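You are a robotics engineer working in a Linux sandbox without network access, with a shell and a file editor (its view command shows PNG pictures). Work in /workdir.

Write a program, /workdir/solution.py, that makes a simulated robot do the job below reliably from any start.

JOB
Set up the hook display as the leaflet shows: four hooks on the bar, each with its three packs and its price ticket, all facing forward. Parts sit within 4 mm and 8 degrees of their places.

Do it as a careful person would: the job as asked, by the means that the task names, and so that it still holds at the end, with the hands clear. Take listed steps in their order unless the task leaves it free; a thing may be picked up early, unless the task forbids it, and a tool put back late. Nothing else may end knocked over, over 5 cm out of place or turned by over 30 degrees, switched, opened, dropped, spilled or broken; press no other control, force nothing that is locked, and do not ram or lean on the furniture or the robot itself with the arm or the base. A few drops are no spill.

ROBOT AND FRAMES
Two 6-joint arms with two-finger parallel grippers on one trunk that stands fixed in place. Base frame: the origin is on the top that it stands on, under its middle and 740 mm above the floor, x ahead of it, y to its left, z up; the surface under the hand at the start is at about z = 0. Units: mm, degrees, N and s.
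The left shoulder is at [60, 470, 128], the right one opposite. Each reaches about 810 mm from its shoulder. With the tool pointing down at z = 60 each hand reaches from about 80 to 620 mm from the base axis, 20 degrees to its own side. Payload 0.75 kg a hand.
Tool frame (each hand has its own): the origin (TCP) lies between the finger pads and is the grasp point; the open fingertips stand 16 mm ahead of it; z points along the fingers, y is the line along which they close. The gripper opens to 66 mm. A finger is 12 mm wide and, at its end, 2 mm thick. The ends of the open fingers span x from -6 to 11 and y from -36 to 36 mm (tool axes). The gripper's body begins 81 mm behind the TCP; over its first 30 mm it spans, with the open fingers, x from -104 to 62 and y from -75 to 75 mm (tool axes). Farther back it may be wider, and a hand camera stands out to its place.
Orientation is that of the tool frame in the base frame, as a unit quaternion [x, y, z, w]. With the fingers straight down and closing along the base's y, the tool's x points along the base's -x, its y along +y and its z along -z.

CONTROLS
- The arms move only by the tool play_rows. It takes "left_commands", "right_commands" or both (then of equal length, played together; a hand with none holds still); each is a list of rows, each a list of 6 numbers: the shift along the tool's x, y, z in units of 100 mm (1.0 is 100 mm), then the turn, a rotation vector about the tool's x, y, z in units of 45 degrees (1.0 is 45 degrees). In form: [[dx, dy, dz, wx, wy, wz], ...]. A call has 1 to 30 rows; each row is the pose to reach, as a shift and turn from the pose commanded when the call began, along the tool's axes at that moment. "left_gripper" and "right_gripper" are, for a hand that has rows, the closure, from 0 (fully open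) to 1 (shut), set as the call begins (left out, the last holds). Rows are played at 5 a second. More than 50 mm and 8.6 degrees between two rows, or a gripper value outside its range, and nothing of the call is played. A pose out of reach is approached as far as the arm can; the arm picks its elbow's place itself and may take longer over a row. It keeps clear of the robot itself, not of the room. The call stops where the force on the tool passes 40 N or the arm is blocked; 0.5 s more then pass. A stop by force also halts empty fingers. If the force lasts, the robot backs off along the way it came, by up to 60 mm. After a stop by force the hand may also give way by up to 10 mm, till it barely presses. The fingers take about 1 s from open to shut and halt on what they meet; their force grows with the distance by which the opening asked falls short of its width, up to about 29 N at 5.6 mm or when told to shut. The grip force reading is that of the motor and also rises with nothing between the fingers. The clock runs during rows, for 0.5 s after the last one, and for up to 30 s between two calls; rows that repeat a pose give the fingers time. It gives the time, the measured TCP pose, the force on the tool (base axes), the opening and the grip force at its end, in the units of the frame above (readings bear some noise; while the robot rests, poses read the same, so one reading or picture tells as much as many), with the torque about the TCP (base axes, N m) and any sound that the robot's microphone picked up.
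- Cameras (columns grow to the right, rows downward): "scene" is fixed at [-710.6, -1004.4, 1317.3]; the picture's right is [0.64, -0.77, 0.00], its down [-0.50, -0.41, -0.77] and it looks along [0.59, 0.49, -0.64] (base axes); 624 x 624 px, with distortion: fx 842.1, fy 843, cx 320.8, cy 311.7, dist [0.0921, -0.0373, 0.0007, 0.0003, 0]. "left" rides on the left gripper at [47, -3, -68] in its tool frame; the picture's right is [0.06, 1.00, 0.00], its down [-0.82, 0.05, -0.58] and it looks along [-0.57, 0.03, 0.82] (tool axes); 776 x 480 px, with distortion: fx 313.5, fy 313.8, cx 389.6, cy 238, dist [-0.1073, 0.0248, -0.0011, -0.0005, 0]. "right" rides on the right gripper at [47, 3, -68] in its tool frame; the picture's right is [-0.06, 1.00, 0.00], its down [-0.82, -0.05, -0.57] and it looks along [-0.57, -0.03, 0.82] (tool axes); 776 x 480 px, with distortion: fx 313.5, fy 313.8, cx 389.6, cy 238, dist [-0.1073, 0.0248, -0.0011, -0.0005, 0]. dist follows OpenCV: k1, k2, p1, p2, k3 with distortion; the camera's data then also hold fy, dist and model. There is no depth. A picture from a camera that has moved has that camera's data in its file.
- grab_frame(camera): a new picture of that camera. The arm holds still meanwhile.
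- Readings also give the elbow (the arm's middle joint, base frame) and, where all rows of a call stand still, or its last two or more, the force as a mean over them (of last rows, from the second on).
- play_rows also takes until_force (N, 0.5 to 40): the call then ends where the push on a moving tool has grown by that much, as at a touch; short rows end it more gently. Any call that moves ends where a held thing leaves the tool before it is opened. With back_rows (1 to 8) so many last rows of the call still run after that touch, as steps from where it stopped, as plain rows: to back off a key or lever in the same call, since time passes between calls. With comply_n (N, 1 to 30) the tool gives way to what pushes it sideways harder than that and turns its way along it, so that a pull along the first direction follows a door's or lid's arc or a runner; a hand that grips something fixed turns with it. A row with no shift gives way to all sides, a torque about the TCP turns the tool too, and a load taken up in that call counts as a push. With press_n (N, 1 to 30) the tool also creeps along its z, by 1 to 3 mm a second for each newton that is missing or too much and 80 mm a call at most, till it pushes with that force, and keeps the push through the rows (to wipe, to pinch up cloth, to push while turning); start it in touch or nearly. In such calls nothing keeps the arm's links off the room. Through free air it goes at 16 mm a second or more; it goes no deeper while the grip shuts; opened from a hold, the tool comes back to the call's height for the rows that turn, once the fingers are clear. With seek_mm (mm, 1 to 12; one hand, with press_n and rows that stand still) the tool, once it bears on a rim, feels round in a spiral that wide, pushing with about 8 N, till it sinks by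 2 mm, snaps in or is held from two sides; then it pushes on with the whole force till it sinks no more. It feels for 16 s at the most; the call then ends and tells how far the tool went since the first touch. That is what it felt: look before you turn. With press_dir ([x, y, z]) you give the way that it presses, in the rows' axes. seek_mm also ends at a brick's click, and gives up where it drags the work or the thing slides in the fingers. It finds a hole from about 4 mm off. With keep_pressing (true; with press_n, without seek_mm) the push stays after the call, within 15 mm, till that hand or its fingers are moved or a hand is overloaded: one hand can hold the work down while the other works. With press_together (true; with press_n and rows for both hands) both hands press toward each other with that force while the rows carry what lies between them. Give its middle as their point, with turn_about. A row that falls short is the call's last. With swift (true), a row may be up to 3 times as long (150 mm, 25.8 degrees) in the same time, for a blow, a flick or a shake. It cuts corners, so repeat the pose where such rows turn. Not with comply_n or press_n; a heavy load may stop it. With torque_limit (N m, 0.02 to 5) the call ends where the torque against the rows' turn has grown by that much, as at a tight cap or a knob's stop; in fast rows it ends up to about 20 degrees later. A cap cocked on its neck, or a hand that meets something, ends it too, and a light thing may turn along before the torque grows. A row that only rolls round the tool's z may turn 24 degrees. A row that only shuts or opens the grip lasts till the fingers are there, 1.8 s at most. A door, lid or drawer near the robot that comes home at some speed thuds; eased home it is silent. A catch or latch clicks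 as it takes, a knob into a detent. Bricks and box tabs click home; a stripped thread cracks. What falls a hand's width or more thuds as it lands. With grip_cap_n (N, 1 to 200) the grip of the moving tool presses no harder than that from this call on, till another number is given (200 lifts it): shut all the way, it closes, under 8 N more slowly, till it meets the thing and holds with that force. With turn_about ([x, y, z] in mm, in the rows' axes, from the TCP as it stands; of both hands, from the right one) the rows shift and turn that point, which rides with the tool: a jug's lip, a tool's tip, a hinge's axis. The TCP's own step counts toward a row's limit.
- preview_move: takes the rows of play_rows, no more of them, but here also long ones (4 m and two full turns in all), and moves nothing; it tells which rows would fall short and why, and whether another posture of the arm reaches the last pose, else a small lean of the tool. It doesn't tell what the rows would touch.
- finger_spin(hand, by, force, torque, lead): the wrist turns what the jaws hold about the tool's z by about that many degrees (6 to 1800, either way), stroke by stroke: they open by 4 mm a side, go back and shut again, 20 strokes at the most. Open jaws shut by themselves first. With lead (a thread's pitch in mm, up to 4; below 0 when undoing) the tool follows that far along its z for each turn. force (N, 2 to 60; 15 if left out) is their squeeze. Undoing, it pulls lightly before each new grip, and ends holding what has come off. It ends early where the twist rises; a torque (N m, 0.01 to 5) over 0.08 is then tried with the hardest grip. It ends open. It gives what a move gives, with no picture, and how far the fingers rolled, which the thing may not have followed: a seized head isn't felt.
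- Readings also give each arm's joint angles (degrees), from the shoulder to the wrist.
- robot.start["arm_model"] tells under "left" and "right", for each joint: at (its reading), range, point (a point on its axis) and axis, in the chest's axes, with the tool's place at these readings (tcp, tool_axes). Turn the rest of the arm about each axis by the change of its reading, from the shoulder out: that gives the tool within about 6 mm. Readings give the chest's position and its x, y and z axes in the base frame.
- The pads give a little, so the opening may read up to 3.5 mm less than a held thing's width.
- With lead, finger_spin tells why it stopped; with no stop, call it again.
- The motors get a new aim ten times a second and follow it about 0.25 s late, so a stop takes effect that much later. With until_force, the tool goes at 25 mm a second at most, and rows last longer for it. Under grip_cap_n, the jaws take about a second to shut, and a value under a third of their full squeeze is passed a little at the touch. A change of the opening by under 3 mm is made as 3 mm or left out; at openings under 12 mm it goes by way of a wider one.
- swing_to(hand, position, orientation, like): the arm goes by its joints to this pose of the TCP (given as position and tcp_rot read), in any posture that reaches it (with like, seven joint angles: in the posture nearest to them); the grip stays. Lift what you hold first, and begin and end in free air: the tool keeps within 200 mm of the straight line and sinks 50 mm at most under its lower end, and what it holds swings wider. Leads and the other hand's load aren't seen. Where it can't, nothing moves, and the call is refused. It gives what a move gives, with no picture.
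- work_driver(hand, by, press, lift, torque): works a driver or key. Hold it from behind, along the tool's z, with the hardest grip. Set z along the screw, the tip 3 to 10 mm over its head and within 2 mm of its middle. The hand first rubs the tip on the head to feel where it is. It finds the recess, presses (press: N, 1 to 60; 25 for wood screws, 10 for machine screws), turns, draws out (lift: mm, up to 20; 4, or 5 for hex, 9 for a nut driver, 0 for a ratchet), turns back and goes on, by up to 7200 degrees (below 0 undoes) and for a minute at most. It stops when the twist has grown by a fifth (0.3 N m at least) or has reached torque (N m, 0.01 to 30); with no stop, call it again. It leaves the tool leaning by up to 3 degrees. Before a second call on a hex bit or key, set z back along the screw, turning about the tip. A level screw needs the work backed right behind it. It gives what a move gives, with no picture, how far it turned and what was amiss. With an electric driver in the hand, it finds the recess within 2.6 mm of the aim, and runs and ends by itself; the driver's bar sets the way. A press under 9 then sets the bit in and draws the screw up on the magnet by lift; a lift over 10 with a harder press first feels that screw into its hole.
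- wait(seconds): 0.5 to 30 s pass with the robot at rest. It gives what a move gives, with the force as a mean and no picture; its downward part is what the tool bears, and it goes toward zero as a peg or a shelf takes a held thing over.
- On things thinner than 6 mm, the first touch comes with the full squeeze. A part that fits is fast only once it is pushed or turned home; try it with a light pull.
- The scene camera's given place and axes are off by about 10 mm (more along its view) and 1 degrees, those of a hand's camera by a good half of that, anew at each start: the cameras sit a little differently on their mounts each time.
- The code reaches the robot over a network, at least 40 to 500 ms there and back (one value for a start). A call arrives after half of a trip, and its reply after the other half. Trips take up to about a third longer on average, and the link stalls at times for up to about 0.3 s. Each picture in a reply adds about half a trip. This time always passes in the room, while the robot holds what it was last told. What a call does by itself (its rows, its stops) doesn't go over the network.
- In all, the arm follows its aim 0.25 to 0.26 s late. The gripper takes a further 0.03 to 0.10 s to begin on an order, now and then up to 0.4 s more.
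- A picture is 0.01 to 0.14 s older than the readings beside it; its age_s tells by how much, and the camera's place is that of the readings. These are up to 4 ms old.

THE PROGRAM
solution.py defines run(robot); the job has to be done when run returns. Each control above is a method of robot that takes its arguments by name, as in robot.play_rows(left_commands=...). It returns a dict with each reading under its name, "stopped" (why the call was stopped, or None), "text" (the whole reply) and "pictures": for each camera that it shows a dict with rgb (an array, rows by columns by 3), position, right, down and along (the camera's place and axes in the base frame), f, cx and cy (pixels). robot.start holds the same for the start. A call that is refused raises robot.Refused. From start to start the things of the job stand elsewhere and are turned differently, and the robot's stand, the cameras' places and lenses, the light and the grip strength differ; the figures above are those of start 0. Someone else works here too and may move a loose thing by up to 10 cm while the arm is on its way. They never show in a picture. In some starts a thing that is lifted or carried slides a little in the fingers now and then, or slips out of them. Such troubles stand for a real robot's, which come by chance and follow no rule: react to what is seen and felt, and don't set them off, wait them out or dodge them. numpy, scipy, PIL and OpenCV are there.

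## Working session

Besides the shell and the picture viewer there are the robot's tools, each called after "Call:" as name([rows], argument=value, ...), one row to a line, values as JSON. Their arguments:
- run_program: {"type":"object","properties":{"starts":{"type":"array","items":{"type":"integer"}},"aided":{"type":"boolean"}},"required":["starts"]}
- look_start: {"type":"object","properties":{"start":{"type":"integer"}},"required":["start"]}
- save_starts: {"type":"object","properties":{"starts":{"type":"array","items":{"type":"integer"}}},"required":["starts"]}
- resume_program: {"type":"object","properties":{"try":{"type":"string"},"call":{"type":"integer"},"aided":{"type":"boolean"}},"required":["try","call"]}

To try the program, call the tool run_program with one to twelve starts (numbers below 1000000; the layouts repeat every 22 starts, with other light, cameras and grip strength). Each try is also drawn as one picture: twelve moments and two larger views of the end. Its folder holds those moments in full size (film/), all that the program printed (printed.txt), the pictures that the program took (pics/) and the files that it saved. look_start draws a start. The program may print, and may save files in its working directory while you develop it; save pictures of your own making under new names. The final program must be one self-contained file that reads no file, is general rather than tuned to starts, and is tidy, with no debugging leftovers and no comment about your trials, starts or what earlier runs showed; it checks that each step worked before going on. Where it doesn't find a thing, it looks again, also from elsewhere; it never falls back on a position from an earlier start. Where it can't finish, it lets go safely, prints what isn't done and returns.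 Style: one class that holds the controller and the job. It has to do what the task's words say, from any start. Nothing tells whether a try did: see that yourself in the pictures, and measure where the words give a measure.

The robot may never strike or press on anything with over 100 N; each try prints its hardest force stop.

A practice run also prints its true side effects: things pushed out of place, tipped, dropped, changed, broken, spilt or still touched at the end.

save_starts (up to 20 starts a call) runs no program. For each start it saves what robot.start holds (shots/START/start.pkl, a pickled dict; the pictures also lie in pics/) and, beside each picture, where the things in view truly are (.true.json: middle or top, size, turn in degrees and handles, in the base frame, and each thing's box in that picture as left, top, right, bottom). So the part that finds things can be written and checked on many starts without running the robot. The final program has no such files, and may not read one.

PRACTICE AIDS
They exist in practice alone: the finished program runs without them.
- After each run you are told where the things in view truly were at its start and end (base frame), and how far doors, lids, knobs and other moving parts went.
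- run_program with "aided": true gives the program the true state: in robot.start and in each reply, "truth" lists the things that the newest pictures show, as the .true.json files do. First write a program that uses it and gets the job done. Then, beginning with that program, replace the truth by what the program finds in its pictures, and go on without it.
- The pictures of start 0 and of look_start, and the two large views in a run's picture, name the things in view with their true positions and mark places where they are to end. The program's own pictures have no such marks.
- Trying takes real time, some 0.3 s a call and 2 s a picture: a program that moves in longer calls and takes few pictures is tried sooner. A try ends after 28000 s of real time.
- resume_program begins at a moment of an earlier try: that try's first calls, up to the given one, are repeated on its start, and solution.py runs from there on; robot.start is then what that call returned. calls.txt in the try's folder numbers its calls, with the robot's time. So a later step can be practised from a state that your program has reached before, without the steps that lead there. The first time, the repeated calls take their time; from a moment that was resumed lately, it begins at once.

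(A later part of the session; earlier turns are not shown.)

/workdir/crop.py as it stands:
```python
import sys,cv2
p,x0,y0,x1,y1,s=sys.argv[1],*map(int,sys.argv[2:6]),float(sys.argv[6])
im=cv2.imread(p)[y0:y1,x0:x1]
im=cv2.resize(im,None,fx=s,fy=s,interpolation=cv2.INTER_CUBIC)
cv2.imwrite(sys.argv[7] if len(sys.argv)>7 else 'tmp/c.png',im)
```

```bash
cd /workdir; ls runs/004_start0 runs/004_start0/pics; cut -c1-400 runs/004_start0/printed.txt | head -60; grep -E "^(GO|GRAB|PREVIEW|right_position)" runs/004_start0/printed.txt | cut -c1-200; cat runs/004_start0/calls.txt | head -8 | cut -c1-300
```

```text
runs/004_start0:
calls.txt
film
film.png
pics
printed.txt
solution.py

runs/004_start0/pics:
000_left.json
000_left.png
000_right.json
000_right.png
000_scene.json
000_scene.png
003_right.json
003_right.png
007_right.json
007_right.png
010_right.json
010_right.png
014_right.json
014_right.png
017_right.json
017_right.png
021_right.json
021_right.png
024_right.json
024_right.png
028_right.json
028_right.png
031_right.json
031_right.png
035_left.json
035_left.png
038_left.json
038_left.png
042_left.json
042_left.png
/workdir/runs/004_start0 2 3.13.15 (main, Aug  5 2026, 12:25:43) [GCC 15.3.0] 4.12.0 2.3.5
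['Refused', 'start']
PREVIEW 0.2530684471130371 {'stopped': None, 'text': 'every row is in reach', 'every row is in reach': '', 'truth': [{'name': 'display hook', 'centre': [604.0, 237.0, 23.0], 'size': [30.0, 117.0, 46.0], 'yaw': -105.0, 'tilt': 0, 'foot_top_z': [0.0, 46.0]}, {'name': 'green price ticket', 'centre': [412.0, -428.0, 27.0], 'size': [62.0, 3.0, 46.0], 'yaw': -90.0, 'tilt': 0, 'foot_top_z': [4.0, 50.0]},
GO [ 330. -430.  330.] 1.8782105445861816 t: 2.8
left_position: [278.5, 76.7, 306.8]
left_tcp_rot: [0.004, 1.0, 0.008, -0.005]
left_contact_force: [1.8, -3.6, 3.3]
left_wrist_torque: [0.08, 0.03, 0.0]
left_gripper_width: 65.9
left_gripper_force: 0.0
left_joint angles: [60.9, 26.3, 0.0, 36.7, 0.2, 118.0, 60.5]
left_elbow: [151.0, 307.1, 371.0]
right_position: [330.3, -430.5, 325.7]
right_tcp_rot: [0.002, 1.0, 0.003, -0.006]
right_contact_force: [0.5, -0.4, -1.7]
right_wrist_torque: [0.0, -0.04, -0.07]
right_gripper_width: 65.9
right_gripper_force: 0.0
right_joint angles: [8.0, -13.1, 0.0, 85.3, 0.5, 108.5, 8.3]
right_elbow: [50.2, -471.1, 433.9]
right joints allow a turn about the tool's z of: [160.0, -180.0]
chest position: [-0.1, 0.1, 128.2]
chest axes: [[1.0, 0.0, 0.0], [0.0, 1.0, 0.0], [0.0, 0.0, 1.0]] [] dict_keys(['stopped', 'text', 't', 'left_position', 'left_tcp_rot', 'left_contact_force', 'left_wrist_torque', 'left_gripper_width', 'left_gripper_force', 'left_joint angles', 'left_elbow', 'right_position', 'right_tcp_rot', 'right_contact_force', 'right_wrist_torque', 'right_gripper_width', 'right_gripper_force', 'right_joint angl
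GRAB 2.1328513622283936 taken ['right']
PREVIEW 0.4615366458892822 {'stopped': None, 'text': 'every row is in reach', 'every row is in reach': '', 'truth': [{'name': 'display hook', 'centre': [604.0, 237.0, 23.0], 'size': [30.0, 117.0, 46.0], 'yaw': -105.0, 'tilt': 0, 'foot_top_z': [0.0, 46.0]}, {'name': 'green price ticket', 'centre': [412.0, -428.0, 27.0], 'size': [62.0, 3.0, 46.0], 'yaw': -90.0, 'tilt': 0, 'foot_top_z': [4.0, 50.0]},
GO [ 480. -440.  260.] 1.558828592300415 t: 5.8
left_position: [278.5, 76.7, 306.8]
left_tcp_rot: [0.004, 1.0, 0.008, -0.005]
left_contact_force: [1.9, -4.6, 3.6]
left_wrist_torque: [0.07, -0.02, 0.1]
left_gripper_width: 65.9
left_gripper_force: 0.0
left_joint angles: [60.9, 26.3, 0.0, 36.7, 0.2, 118.0, 60.5]
left_elbow: [151.0, 307.1, 371.0]
right_position: [478.6, -439.8, 260.7]
right_tcp_rot: [0.001, 0.985, 0.007, 0.173]
right_contact_force: [0.2, 0.3, 0.4]
right_wrist_torque: [0.04, 0.07, -0.05]
right_gripper_width: 65.9
right_gripper_force: 0.1
right_joint angles: [4.4, -1.4, 0.0, 87.7, -0.7, 73.8, 4.5]
right_elbow: [112.2, -466.1, 429.0]
right joints allow a turn about the tool's z of: [170.0, -180.0]
chest position: [-0.1, 0.1, 128.2]
chest axes: [[1.0, 0.0, 0.0], [0.0, 1.0, 0.0], [0.0, 0.0, 1.0]] [] dict_keys(['stopped', 'text', 't', 'left_position', 'left_tcp_rot', 'left_contact_force', 'left_wrist_torque', 'left_gripper_width', 'left_gripper_force', 'left_joint angles', 'left_elbow', 'right_position', 'right_tcp_rot', 'right_contact_force', 'right_wrist_torque', 'right_gripper_width', 'right_gripper_force', 'right_joint angl
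GRAB 1.4380133152008057 taken ['right']
PREVIEW 0.4400756359100342 {'stopped': None, 'text': 'every row is in reach', 'every row is in reach': '', 'truth': [{'name': 'display hook', 'centre': [604.0, 237.0, 23.0], 'size': [30.0, 117.0, 46.0], 'yaw': -105.0, 'tilt': 0, 'foot_top_z': [0.0, 46.0]}, {'name': 'green price ticket', 'centre': [412.0, -428.0, 27.0], 'size': [62.0, 3.0, 46.0], 'yaw': -90.0, 'tilt': 0, 'foot_top_z': [4.0, 50.0]},
GO [ 500. -540.  260.] 1.1928086280822754 t: 8.5
left_position: [278.5, 76.7, 306.8]
left_tcp_rot: [0.004, 1.0, 0.008, -0.005]
left_contact_force: [3.3, -4.4, 3.3]
left_wrist_torque: [0.02, 0.01, 0.03]
left_gripper_width: 65.9
left_gripper_force: 0.1
left_joint angles: [60.9, 26.3, 0.0, 36.7, 0.2, 118.0, 60.5]
left_elbow: [151.0, 307.1, 371.0]
right_position: [497.9, -541.5, 254.4]
right_tcp_rot: [0.002, 0.986, 0.007, 0.168]
right_contact_force: [-4.4, 0.9, -1.9]
right_wrist_torque: [0.01, -0.03, -0.07]
PREVIEW 0.2530684471130371 {'stopped': None, 'text': 'every row is in reach', 'every row is in reach': '', 'truth': [{'name': 'display hook', 'centre': [604.0, 237.0, 23.0], 'size': [30.0, 117.0, 46.0
GO [ 330. -430.  330.] 1.8782105445861816 t: 2.8
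right_position: [330.3, -430.5, 325.7]
GRAB 2.1328513622283936 taken ['right']
PREVIEW 0.4615366458892822 {'stopped': None, 'text': 'every row is in reach', 'every row is in reach': '', 'truth': [{'name': 'display hook', 'centre': [604.0, 237.0, 23.0], 'size': [30.0, 117.0, 46.0
GO [ 480. -440.  260.] 1.558828592300415 t: 5.8
right_position: [478.6, -439.8, 260.7]
GRAB 1.4380133152008057 taken ['right']
PREVIEW 0.4400756359100342 {'stopped': None, 'text': 'every row is in reach', 'every row is in reach': '', 'truth': [{'name': 'display hook', 'centre': [604.0, 237.0, 23.0], 'size': [30.0, 117.0, 46.0
GO [ 500. -540.  260.] 1.1928086280822754 t: 8.5
right_position: [497.9, -541.5, 254.4]
GRAB 1.052450180053711 taken ['right']
PREVIEW 0.46970677375793457 {'stopped': None, 'text': 'every row is in reach', 'every row is in reach': '', 'truth': [{'name': 'display hook', 'centre': [604.0, 237.0, 23.0], 'size': [30.0, 117.0, 46.
GO [ 480. -400.  160.] 1.5610337257385254 t: 11.6
right_position: [481.5, -402.9, 160.9]
GRAB 1.3271360397338867 taken ['right']
PREVIEW 0.47242116928100586 {'stopped': None, 'text': 'every row is in reach', 'every row is in reach': '', 'truth': [{'name': 'display hook', 'centre': [604.0, 237.0, 23.0], 'size': [30.0, 117.0, 46.
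GO [ 500. -540.  160.] 1.4721333980560303 t: 14.6
right_position: [493.4, -536.2, 154.9]
GRAB 0.9758751392364502 taken ['right']
PREVIEW 0.4800410270690918 {'stopped': None, 'text': 'every row is in reach', 'every row is in reach': '', 'truth': [{'name': 'display hook', 'centre': [604.0, 237.0, 23.0], 'size': [30.0, 117.0, 46.0
GO [ 410. -380.  110.] 1.762300968170166 t: 17.9
right_position: [411.1, -380.5, 111.6]
GRAB 1.5657970905303955 taken ['right']
PREVIEW 0.48781561851501465 {'stopped': None, 'text': 'every row is in reach', 'every row is in reach': '', 'truth': [{'name': 'display hook', 'centre': [604.0, 237.0, 23.0], 'size': [30.0, 117.0, 46.
GO [ 400. -300.  300.] 2.0304548740386963 t: 21.4
right_position: [398.8, -302.2, 301.2]
GRAB 1.0858492851257324 taken ['right']
PREVIEW 0.4629688262939453 {'stopped': None, 'text': 'right hand would fall short: row 8 (row 8: joint 5 at its end (1 is at the shoulder); short by 20.0 mm and 0.0 degrees; no clear posture reaches t
GO [ 440. -100.  240.] 1.8717494010925293 t: 24.9
right_position: [437.2, -118.8, 242.3]
GRAB 1.4282443523406982 taken ['right']
PREVIEW 0.46857571601867676 {'stopped': None, 'text': 'every row is in reach', 'every row is in reach': '', 'truth': [{'name': 'display hook', 'centre': [604.0, 237.0, 23.0], 'size': [30.0, 117.0, 46.
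GO [ 440. -150.  240.] 1.561689853668213 t: 28.0
right_position: [437.6, -164.7, 235.5]
GRAB 1.080984354019165 taken ['right']
PREVIEW 0.42487454414367676 {'stopped': None, 'text': 'every row is in reach', 'every row is in reach': '', 'truth': [{'name': 'display hook', 'centre': [604.0, 237.0, 23.0], 'size': [30.0, 117.0, 46.
GO [290. 300. 200.] 2.0262820720672607 t: 31.7
right_position: [437.6, -164.8, 235.5]
GRAB 1.4322519302368164 taken ['left']
PREVIEW 0.45465612411499023 {'stopped': None, 'text': 'every row is in reach', 'every row is in reach': '', 'truth': [{'name': 'display hook', 'centre': [604.0, 237.0, 23.0], 'size': [30.0, 117.0, 46.
GO [290. 300. 100.] 2.150667905807495 t: 35.4
right_position: [437.6, -164.8, 235.5]
GRAB 1.1329083442687988 taken ['left']
PREVIEW 0.46781158447265625 {'stopped': None, 'text': 'every row is in reach', 'every row is in reach': '', 'truth': [{'name': 'display hook', 'centre': [604.0, 237.0, 23.0], 'size': [30.0, 117.0, 46.
GO [290. 300. 220.] 1.2604689598083496 t: 38.1
right_position: [437.5, -164.8, 235.5]
GRAB 1.8580389022827148 taken ['left']
1 0.2 s preview_move
2 2.8 s play_rows
3 3.2 s grab_frame
4 3.8 s preview_move
5 5.8 s play_rows
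6 6.2 s grab_frame
7 6.8 s preview_move
8 8.5 s play_rows
```

```bash
cd /workdir; grep -A16 -E "would fall short" runs/004_start0/printed.txt | cut -c1-330 | grep -E "PREVIEW|right_pos|right_joint"; python3 - <<'E'
import cv2,numpy as np
d='runs/004_start0/pics/'
a=[cv2.imread(d+f'{n}_right.png') for n in('007','010','014','017')]
cv2.imwrite('tmp/a.png',np.vstack([np.hstack([a[1][::-1,::-1],a[0][::-1,::-1]][::-1]),np.hstack([a[2][::-1,::-1],a[3][::-1,::-1]])]))
a=[cv2.imread(d+f'{n}.png')[::-1,::-1] for n in('021_right','028_right','031_right','035_left','038_left','024_right')]
cv2.imwrite('tmp/b.png',np.vstack([np.hstack(a[:2]),np.hstack(a[2:4]),np.hstack(a[4:])]))
E
```

```text
PREVIEW 0.4629688262939453 {'stopped': None, 'text': 'right hand would fall short: row 8 (row 8: joint 5 at its end (1 is at the shoulder); short by 20.0 mm and 0.0 degrees; no clear posture reaches the last pose from here; it does with the tool turned by [30.0, 0.0, 0.0] degrees about the base axes)', 'right hand would fall sho
right_position: [437.2, -118.8, 242.3]
right_joint angles: [42.8, 45.1, 0.0, 16.2, 0.4, 119.4, 42.7]
```

View /workdir/tmp/a.png

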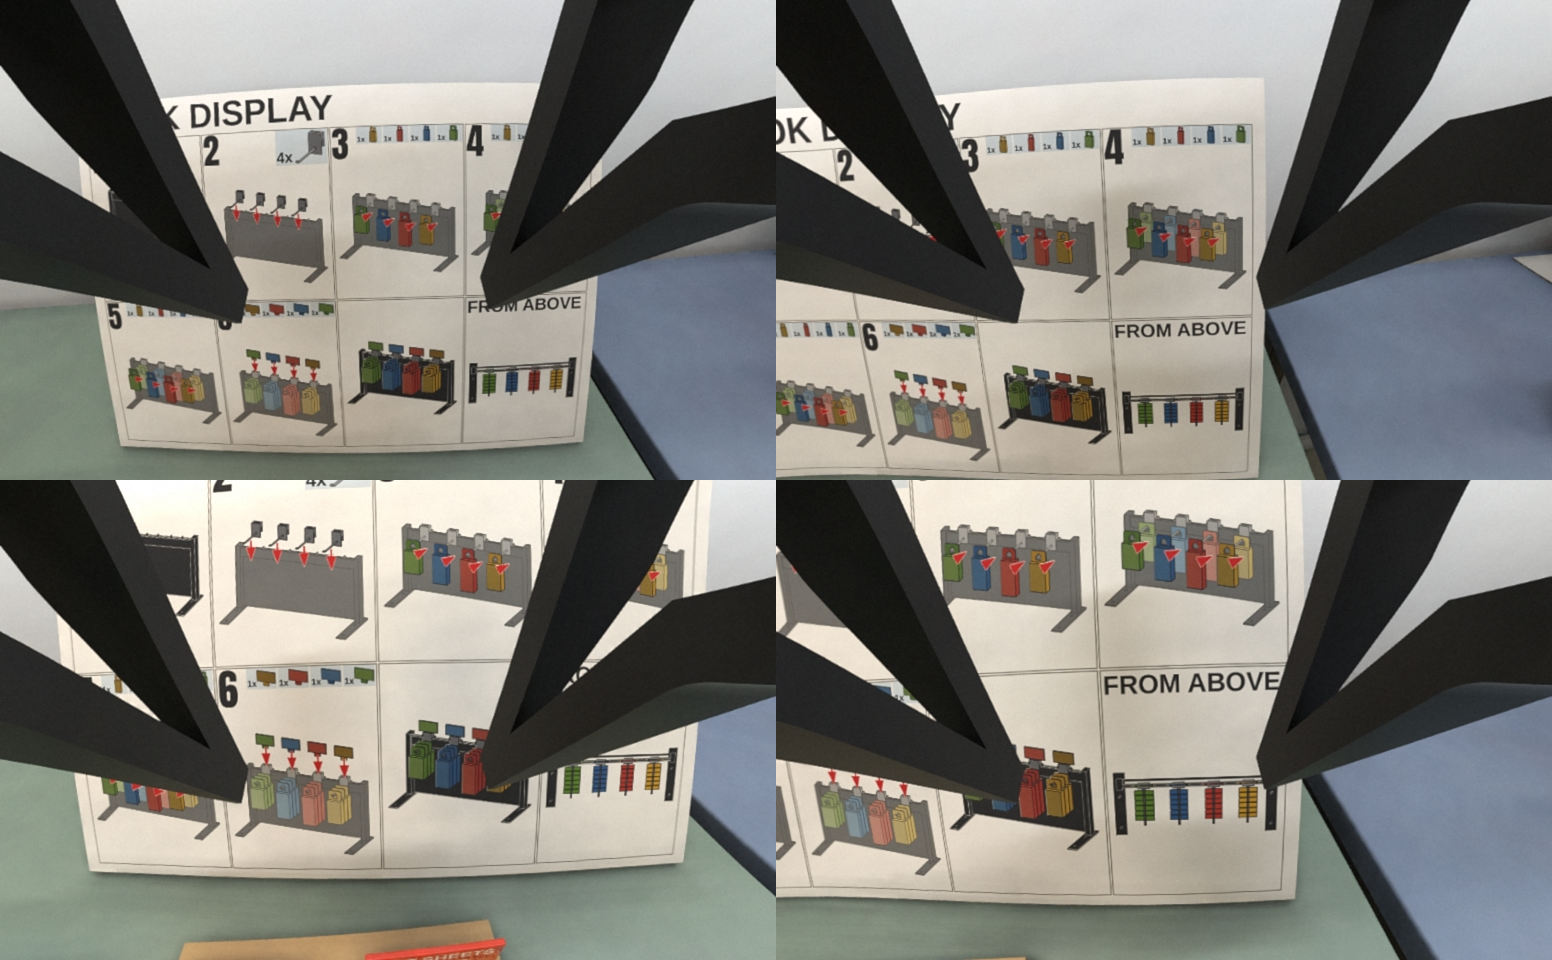

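View /workdir/tmp/b.png

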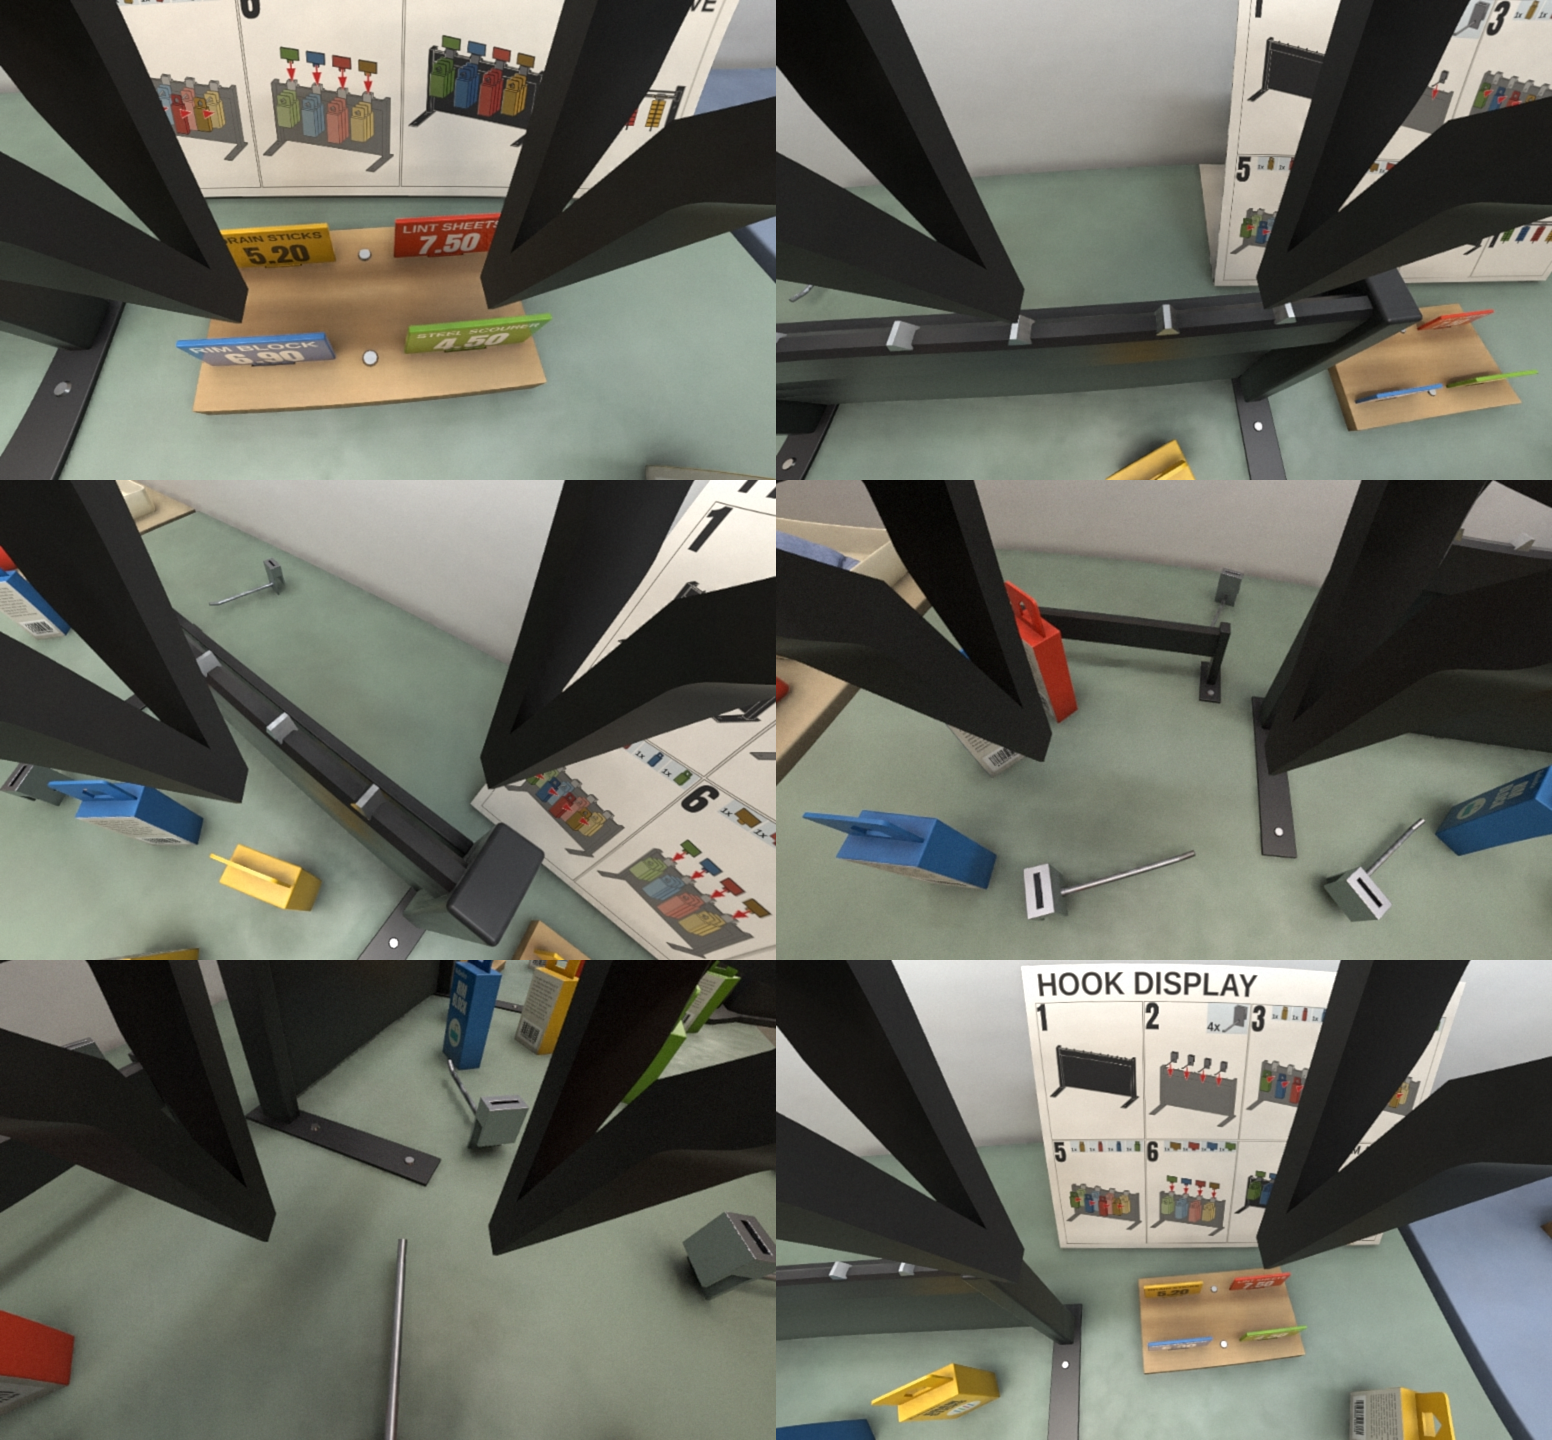

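```bash
cd /workdir; mkdir -p dev
cat > dev/lib.py <<'E'
import numpy as np, cv2, json, pickle, time
from scipy.spatial.transform import Rotation as Rot
def rx(a): return Rot.from_euler('x',a,degrees=True).as_matrix()
def ry(a): return Rot.from_euler('y',a,degrees=True).as_matrix()
def rz(a): return Rot.from_euler('z',a,degrees=True).as_matrix()
D=np.diag([-1.,1,-1])
def tool(heading,tilt,roll=0): return rz(heading)@ry(-tilt)@D@rz(roll)
class Dev:
    def __init__(s,robot):
        s.r=robot; s.last=robot.start; s.log=[]
        s.cmd={h:(np.array(robot.start[h+'_position']),Rot.from_quat(robot.start[h+'_tcp_rot']).as_matrix()) for h in('left','right')}
    def go(s,h,p,R=None,step=35,hold=0,**k):
        p=np.array(p,float); p0,R0=s.cmd[h]
        if R is None: R=R0
        d=R0.T@(p-p0); w=Rot.from_matrix(R0.T@R).as_rotvec(degrees=True)
        n=int(max(np.linalg.norm(d)/step,np.linalg.norm(w)/8.4))+1
        rows=[list(d*(i+1)/n/100)+list(w*(i+1)/n/45) for i in range(n)]
        rows+=[rows[-1]]*hold
        r=s.r.play_rows(**{h+'_commands':rows},**k)
        s.cmd[h]=(p,R); s.last=r
        if r['stopped']: print('STOP',r['stopped'])
        e=np.array(r[h+'_position'])-p
        if np.linalg.norm(e)>12: print('short',h,p,e.round(1))
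        return r
    def grip(s,h,v,**k):
        s.last=s.r.play_rows(**{h+'_commands':[[0]*6],h+'_gripper':v},**k); return s.last
    def pic(s,h,name=None):
        r=s.r.grab_frame(camera=h)
        e={'name':name,'hand':h,'pic':r['pictures'][h],'state':{k:v for k,v in s.last.items() if k not in('pictures','text')},'cmd':s.cmd.get(h),'truth':r.get('truth')}
        s.log.append(e)
        if name: cv2.imwrite(f'v_{name}.png',e['pic']['rgb'][::-1,::-1,::-1] if h!='scene' else e['pic']['rgb'][:,:,::-1])
        return e
    def save(s): pickle.dump(s.log,open('log.pkl','wb'))
def tri(obs):
    A=np.zeros((3,3));b=np.zeros(3)
    for c,uv in obs:
        K=np.array([[c['f'],0,c['cx']],[0,c['fy'],c['cy']],[0,0,1]])
        n=cv2.undistortPoints(np.array([[uv]],float),K,np.array(c['dist']))[0,0]
        d=np.array(c['right'])*n[0]+np.array(c['down'])*n[1]+np.array(c['along']); d/=np.linalg.norm(d)
        M=np.eye(3)-np.outer(d,d);A+=M;b+=M@np.array(c['position'])
    return np.linalg.solve(A,b)
E
python3 - <<'E'
import sys; sys.path.insert(0,'dev')
from lib import *
J=lambda n: json.load(open(f'runs/004_start0/pics/{n}_right.json'))
f=lambda x,y:(775-x,479-y)
print('bottom right',tri([(J('007'),f(583,442)),(J('014'),f(684,862-480)),(J('017'),f(1296-776,899-480))]))
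print('bottom left',tri([(J('007'),f(121,445)),(J('014'),f(89,870-480)),(J('024'),f(1058-776,1247-960))]))
print('top right',tri([(J('010'),f(1263-776,78)),(J('024'),f(1465-776,982-960))]))
print('F of from',tri([(J('007'),f(468,300)),(J('010'),f(1115-776,323)),(J('017'),f(1104-776,678-480))]))
print('post top',tri([(J('028'),f(1393-776,296)),(J('031'),f(495,885-480))]))
print('lug',tri([(J('028'),f(1284-776,312)),(J('031'),f(368,798-480))]))
print('lug',tri([(J('028'),f(1165-776,318)),(J('031'),f(280,725-480))]))
print('lug',tri([(J('028'),f(1020-776,330)),(J('031'),f(207,661-480))]))
E
```

```text
bottom right [ 510.1350398  -615.58611334    3.44954955]
bottom left [ 540.49690545 -172.99126514   -3.09576575]
top right [ 675.26760225 -627.33462581  267.31209685]
F of from [ 583.88457573 -508.89156455  124.14689496]
post top [ 434.37475637 -213.88983586  203.08571806]
lug [ 430.3499163  -166.11643851  203.73817881]
lug [ 429.0875353  -121.3487472   206.92196222]
lug [426.64592502 -70.97410595 210.2616102 ]
```

```bash
cd /workdir; cat > solution.py <<'E'
import sys; sys.path.insert(0,'/workdir/dev')
from lib import *
def run(robot):
    d=Dev(robot)
    def campose(c,R): return np.array(c)-R@np.array([47,0,-68.])
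    n=np.array([-.866,0,.5]); up=np.array([.5,0,.866])
    R=tool(0,50)
    d.go('right',[380,-430,330],tool(0,20))
    for name,c in [('above',[562,-560,70]),('done',[565,-460,75]),('s6',[565,-370,75]),('s1',[625,-300,185]),('s2',[625,-370,185])]:
        c=np.array(c)
        d.go('right',campose(c+n*170,R),R)
        d.go('right',campose(c+n*122,R),R,hold=2); d.pic('right',name)
        d.go('right',campose(c+n*170,R),R)
    d.go('right',[400,-300,330],tool(0,20))
    for i,(p,R) in enumerate([([420,-170,270],tool(0,20)),([430,-100,250],tool(20,25)),([400,-60,235],tool(30,35)),([360,-100,225],tool(0,45)),([330,-60,230],tool(20,45)),([380,-260,260],tool(60,30)),([470,-190,250],tool(90,0)),([470,-200,300],tool(90,0))]):
        d.go('right',p,R,hold=2); d.pic('right',f'bar{i}')
    d.go('right',[400,-400,330],tool(0,0))
    for i,(p,R) in enumerate([([400,140,270],tool(0,20)),([430,60,250],tool(-20,25)),([400,20,235],tool(-30,35)),([360,60,225],tool(0,45)),([380,220,260],tool(-60,30)),([470,160,260],tool(-90,10)),([430,300,260],tool(0,10)),([420,280,180],tool(0,10))]):
        d.go('left',p,R,hold=2); d.pic('left',f'lbar{i}')
    d.go('left',[300,300,220],tool(0,0))
    d.save()
E
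```

```text
(no output)
```

Call:
run_program(starts=[0])

```text
start 0: the program ran to its end; ended at 81 s after 56 calls; force stops 0; side effects: none; picture: runs/005_start0/film.png
truly, at the start (base frame, mm): display hook middle [604.0, 237.0, 23.0], turned -105.0 degrees; green price ticket middle [412.0, -428.0, 27.0], turned -90.0 degrees; scourer pack middle [70.0, -324.0, 52.0], turned -51.0 degrees; scourer pack middle [161.0, -34.0, 52.0], turned -92.0 degrees; scourer pack middle [202.0, -127.0, 52.0], turned 69.0 degrees; display hook middle [269.0, 310.0, 23.0], turned 23.0 degrees; blue price ticket middle [412.0, -332.0, 27.0], turned -90.0 degrees; rim block pack middle [361.0, 434.0, 62.0], turned 140.0 degrees; rim block pack middle [339.0, 0.0, 62.0], turned 133.0 degrees; rim block pack middle [259.0, 432.0, 62.0], turned 94.0 degrees; display hook middle [77.0, 172.0, 23.0], turned -74.0 degrees; red price ticket middle [468.0, -428.0, 27.0], turned -90.0 degrees; lint sheet pack middle [248.0, -274.0, 67.0], turned -112.0 degrees; lint sheet pack middle [153.0, 322.0, 67.0], turned -76.0 degrees; lint sheet pack middle [425.0, 407.0, 67.0], turned 55.0 degrees; display hook middle [302.0, 99.0, 23.0], turned 38.0 degrees
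truly, at the end (base frame, mm): display hook middle [604.0, 237.0, 23.0], turned -105.0 degrees; green price ticket middle [412.0, -428.0, 27.0], turned -90.0 degrees; scourer pack middle [70.0, -324.0, 52.0], turned -51.0 degrees; scourer pack middle [161.0, -34.0, 52.0], turned -92.0 degrees; scourer pack middle [202.0, -127.0, 52.0], turned 69.0 degrees; display hook middle [269.0, 310.0, 23.0], turned 23.0 degrees; blue price ticket middle [412.0, -332.0, 27.0], turned -90.0 degrees; rim block pack middle [361.0, 434.0, 62.0], turned 140.0 degrees; rim block pack middle [339.0, 0.0, 62.0], turned 133.0 degrees; rim block pack middle [259.0, 432.0, 62.0], turned 94.0 degrees; display hook middle [77.0, 172.0, 23.0], turned -74.0 degrees; red price ticket middle [468.0, -428.0, 27.0], turned -90.0 degrees; lint sheet pack middle [248.0, -274.0, 67.0], turned -112.0 degrees; lint sheet pack middle [153.0, 322.0, 67.0], turned -76.0 degrees; lint sheet pack middle [425.0, 407.0, 67.0], turned 55.0 degrees; display hook middle [302.0, 99.0, 23.0], turned 38.0 degrees
short right [ 470. -200.  300.] [ -3.1   5.4 -22.1]
short right [ 400. -400.  330.] [ -1.7   2.1 -26.2]
short left [400.  20. 235.] [  0.8  -3.1 -11.7]
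```

```bash
cd /workdir; cat > dev/mont.py <<'E'
import sys,cv2,numpy as np
out,cols=sys.argv[1],int(sys.argv[2])
ims=[]
for p in sys.argv[3:]:
    im=cv2.imread(p).copy(); cv2.putText(im,p.split('/')[-1][:-4],(5,20),0,.6,(0,255,255),2); ims.append(im)
h=max(i.shape[0] for i in ims); w=max(i.shape[1] for i in ims)
ims=[cv2.copyMakeBorder(i,0,h-i.shape[0],0,w-i.shape[1],cv2.BORDER_CONSTANT) for i in ims]
while len(ims)%cols: ims.append(ims[0]*0)
cv2.imwrite(out,np.vstack([np.hstack(ims[i:i+cols]) for i in range(0,len(ims),cols)]))
E
d=runs/005_start0; python3 crop.py $d/v_above.png 200 200 620 480 2.4 tmp/c1.png; python3 crop.py $d/v_done.png 200 200 620 480 2.4 tmp/c2.png;python3 crop.py $d/v_s1.png 200 200 620 480 2.4 tmp/c3.png;python3 crop.py $d/v_s2.png 200 120 620 400 2.4 tmp/c4.png; python3 dev/mont.py tmp/a.png 2 tmp/c[1-4].png; python3 dev/mont.py tmp/b.png 2 $d/v_bar[0-6].png $d/v_lbar5.png
```

```text
(no output)
```

View /workdir/tmp/a.png

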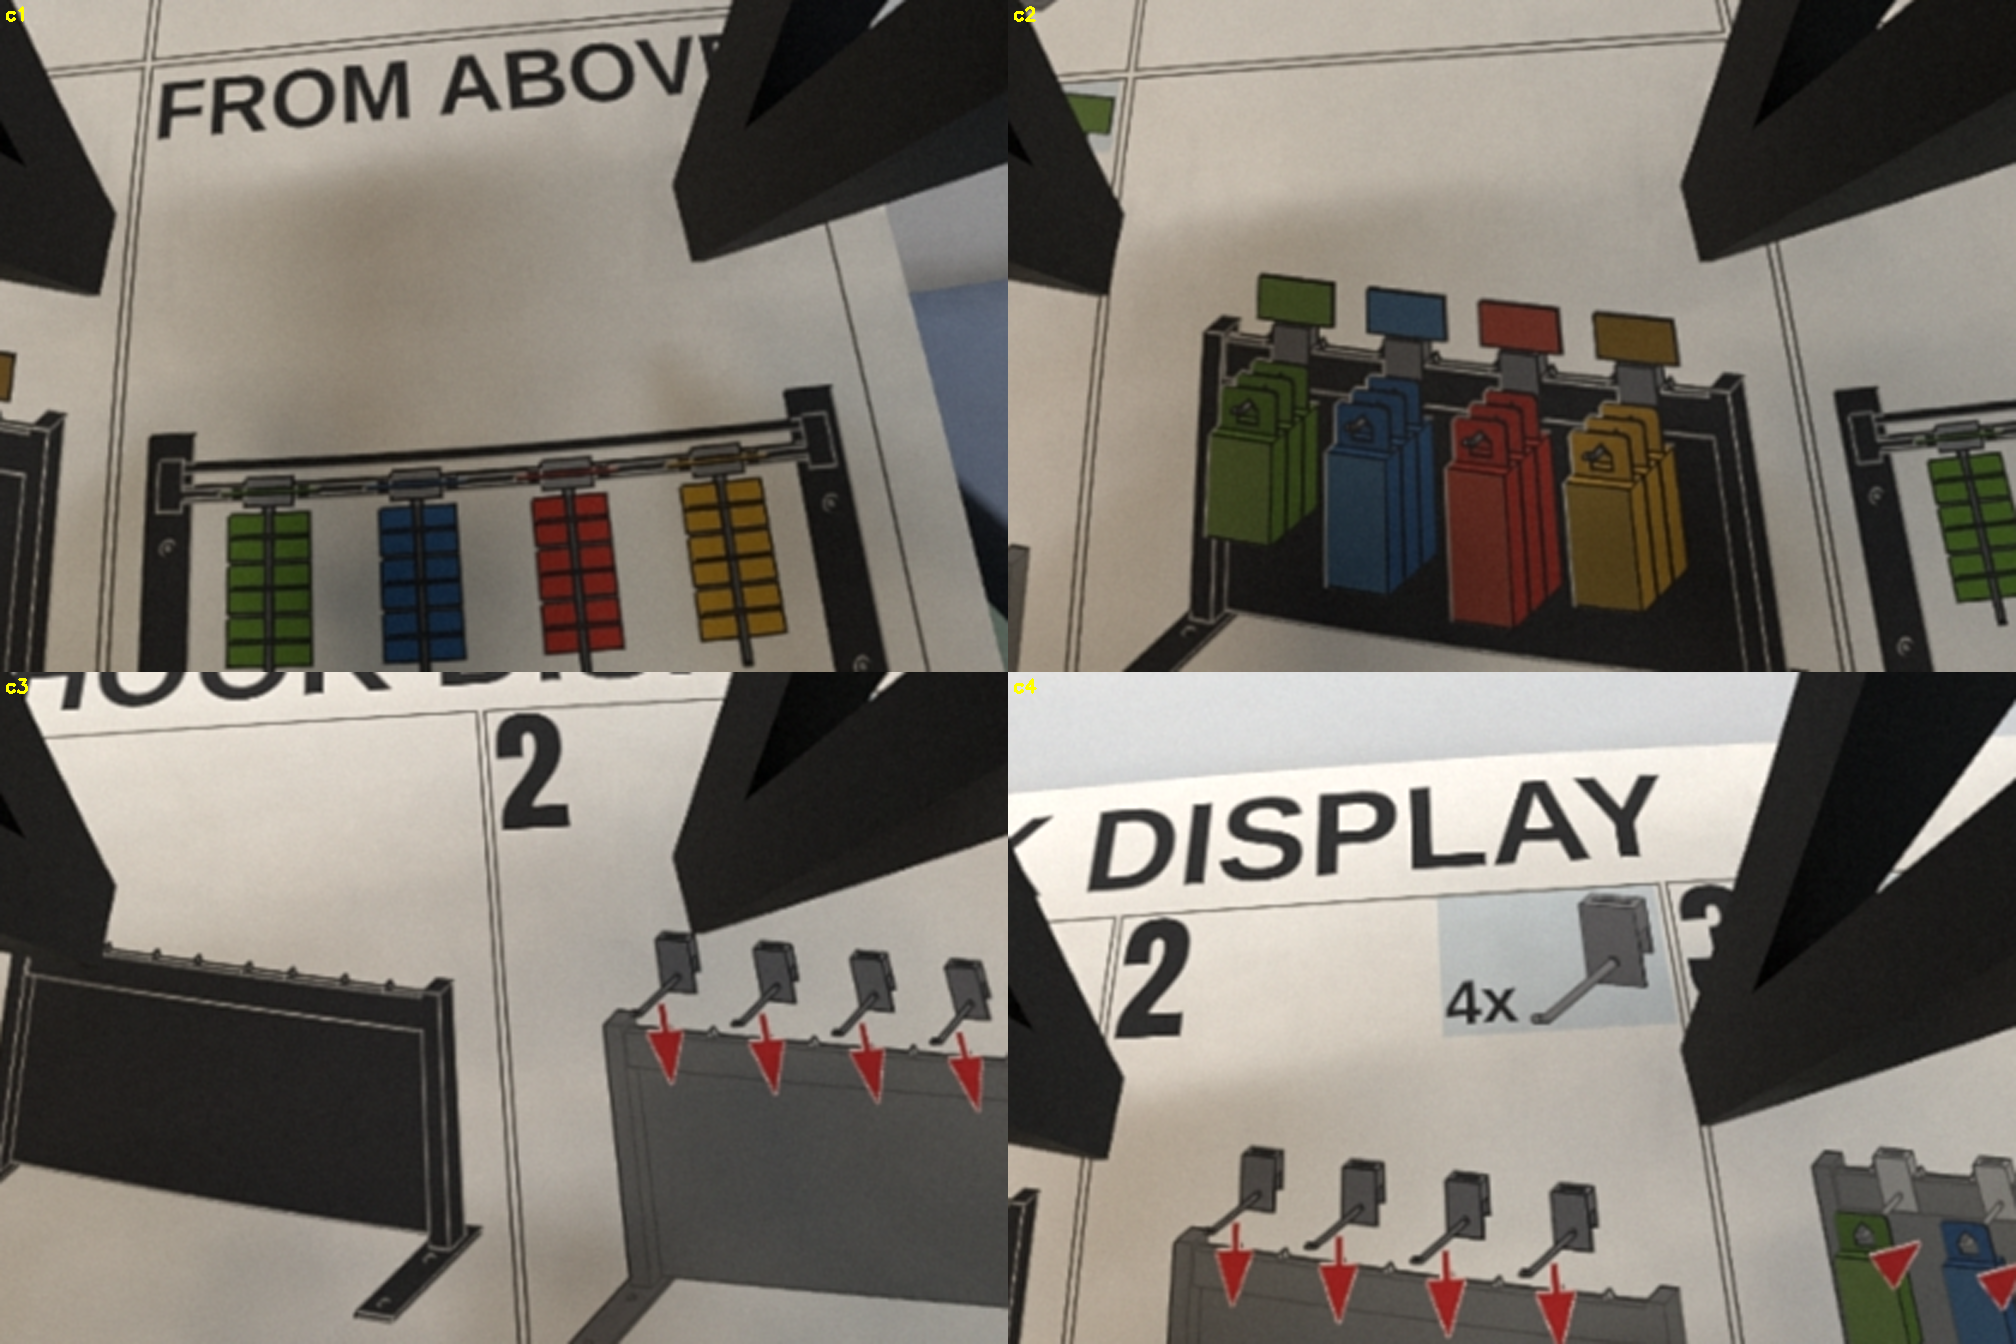

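View /workdir/tmp/b.png

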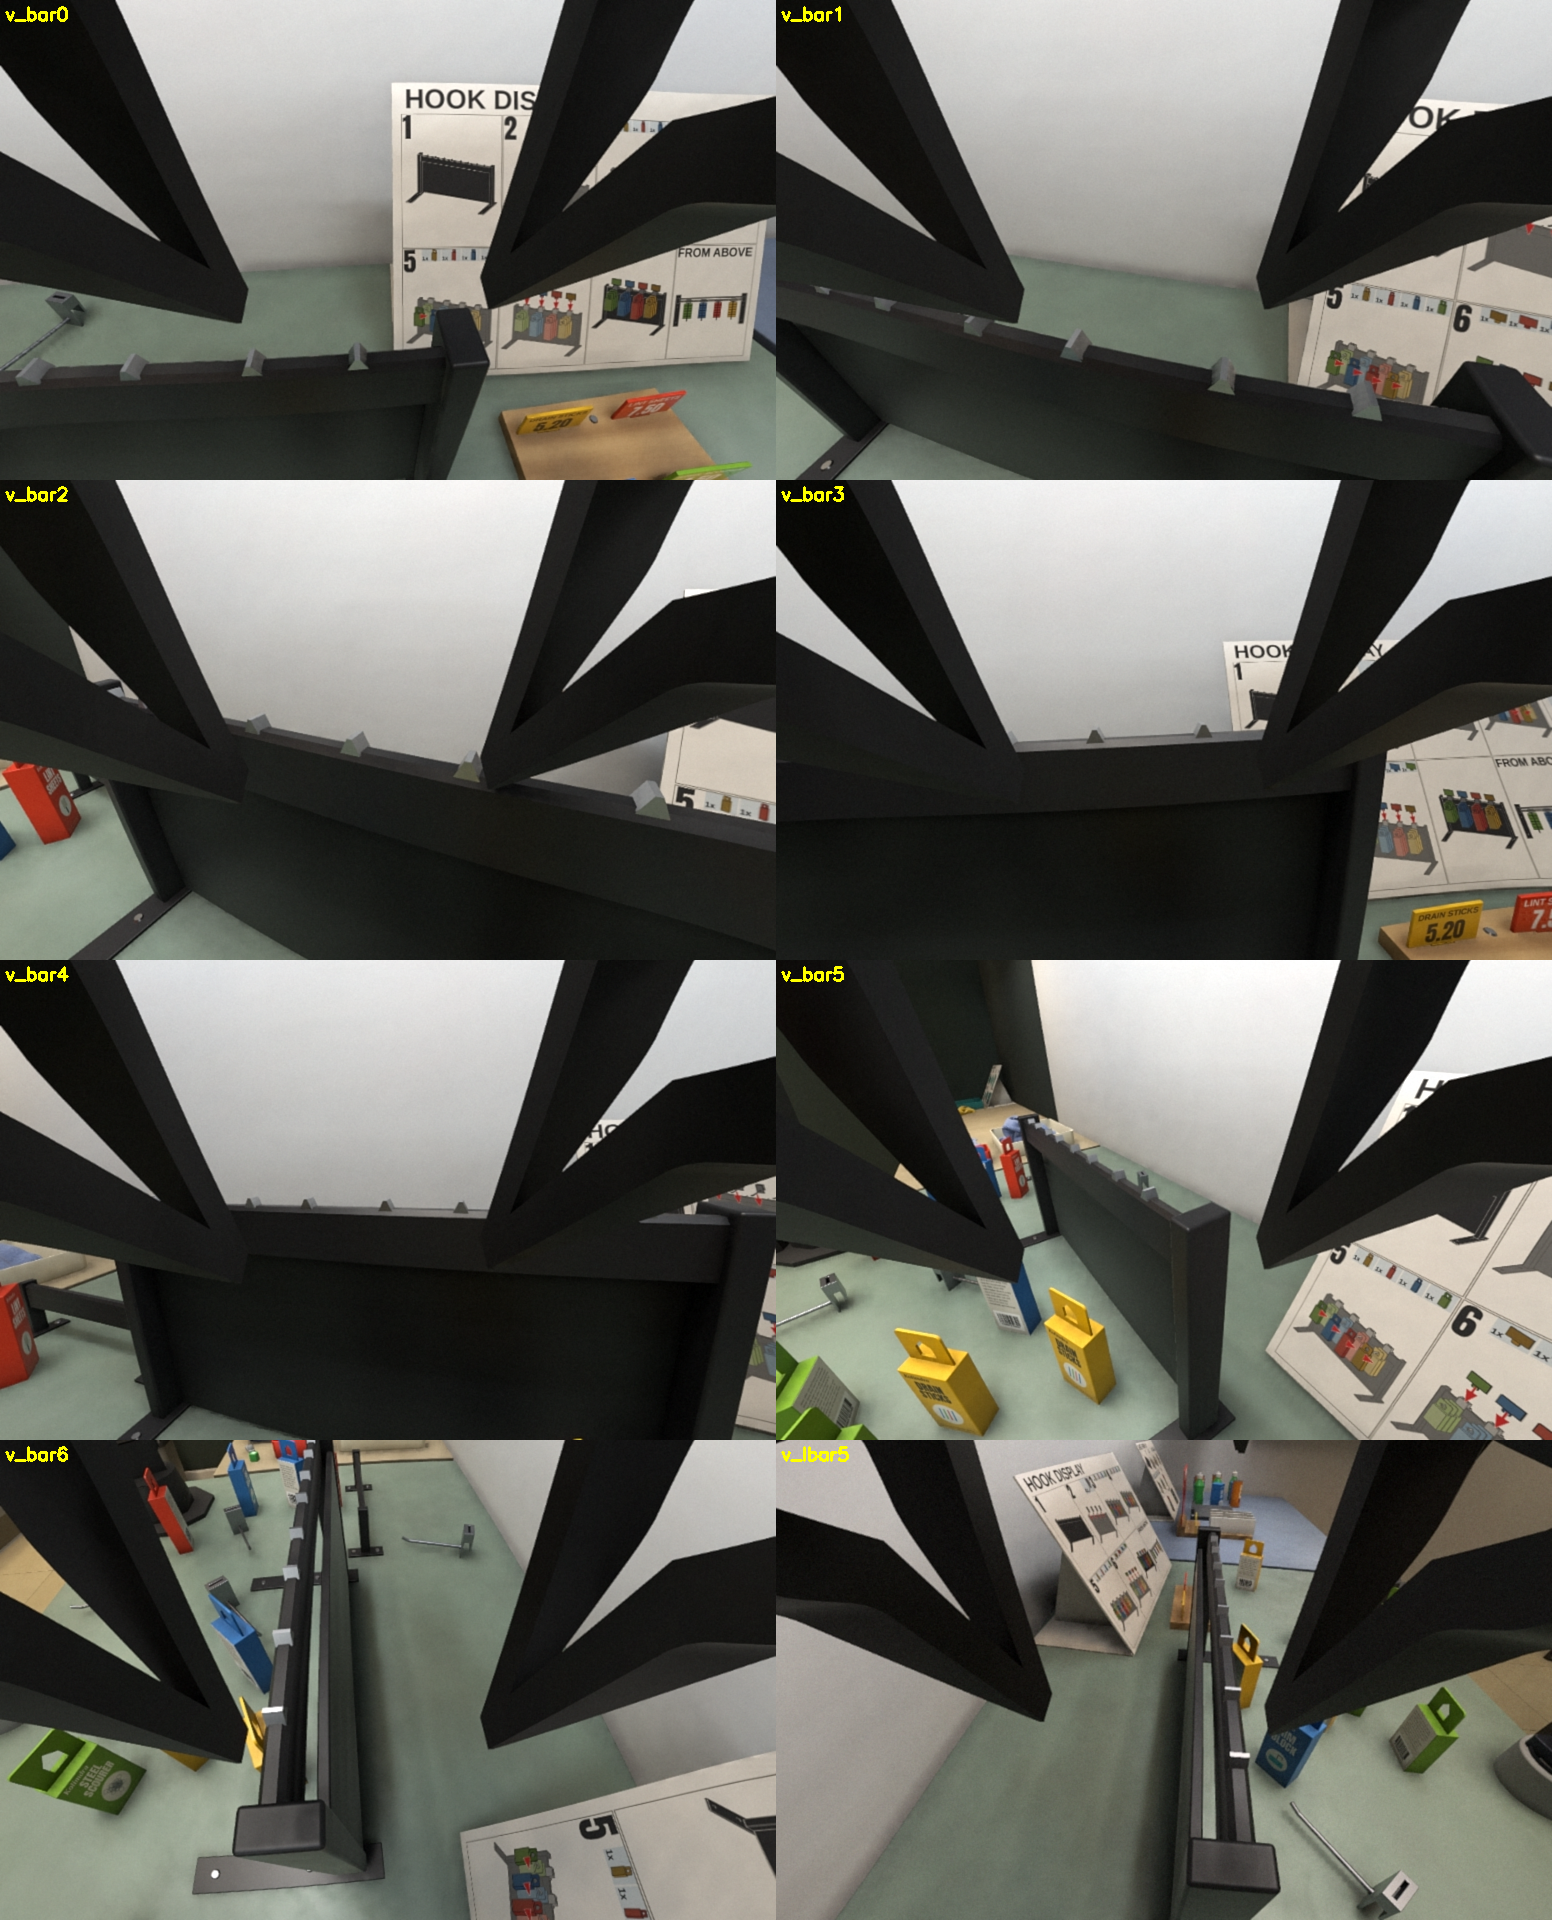

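```bash
cd /workdir; cat > dev/rect.py <<'E'
import sys; sys.path.insert(0,'dev')
from lib import *
from scipy.optimize import least_squares
L=pickle.load(open('runs/005_start0/log.pkl','rb'))
def und(c):
    K=np.array([[c['f'],0,c['cx']],[0,c['fy'],c['cy']],[0,0,1]]); K2=np.array([[-700,0,1000],[0,-700,620],[0,0,1.]])
    m=cv2.initUndistortRectifyMap(K,np.array(c['dist']),None,K2,(2000,1240),cv2.CV_32FC1)
    return cv2.remap(c['rgb'][:,:,::-1],*m,cv2.INTER_CUBIC)
for e in L[:2]:
    im=und(e['pic'])
    g=cv2.cvtColor(im,cv2.COLOR_BGR2GRAY)
    ls=cv2.createLineSegmentDetector().detect(cv2.GaussianBlur(g,(0,0),1))[0][:,0]
    ls=ls[np.hypot(ls[:,0]-ls[:,2],ls[:,1]-ls[:,3])>70]
    a=np.c_[(ls[:,:2]-[1000,620])/700,np.ones(len(ls))];b=np.c_[(ls[:,2:]-[1000,620])/700,np.ones(len(ls))]
    n=np.cross(a,b); w=np.linalg.norm(n,axis=1); n/=w[:,None]
    c=e['pic'];Rc=np.array([-np.array(c['right']),-np.array(c['down']),c['along']])
    R0=Rc@np.array([[0,-1,0],[-.5,0,-.866],[.866,0,-.5]]).T
    def res(x):
        R=Rot.from_rotvec(x).as_matrix()@R0
        return np.minimum(abs(n@R[:,0]),abs(n@R[:,1]))*w
    x=np.zeros(3)
    for s in(.01,.003,.001,.0003): x=least_squares(res,x,loss='cauchy',f_scale=s).x
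    R=Rot.from_rotvec(x).as_matrix()@R0; print(np.degrees(x))
    K2=np.array([[700,0,1000],[0,700,620],[0,0,1.]])
    K3=np.array([[2000,0,800 if e['name']=='above' else -1000],[0,2000,-150],[0,0,1.]])
    out=cv2.warpPerspective(im,K3@R.T@np.linalg.inv(K2),(1800,800),flags=cv2.INTER_CUBIC)
    cv2.imwrite(f'tmp/r_{e["name"]}.png',np.clip(out*1.5,0,255).astype(np.uint8))
E
python3 dev/rect.py; python3 dev/mont.py tmp/a.png 1 tmp/r_above.png tmp/r_done.png
```

```text
[ 1.14425639  4.2818715  -0.7465334 ]
[ 1.33384043  3.45681153 -0.11686847]
```

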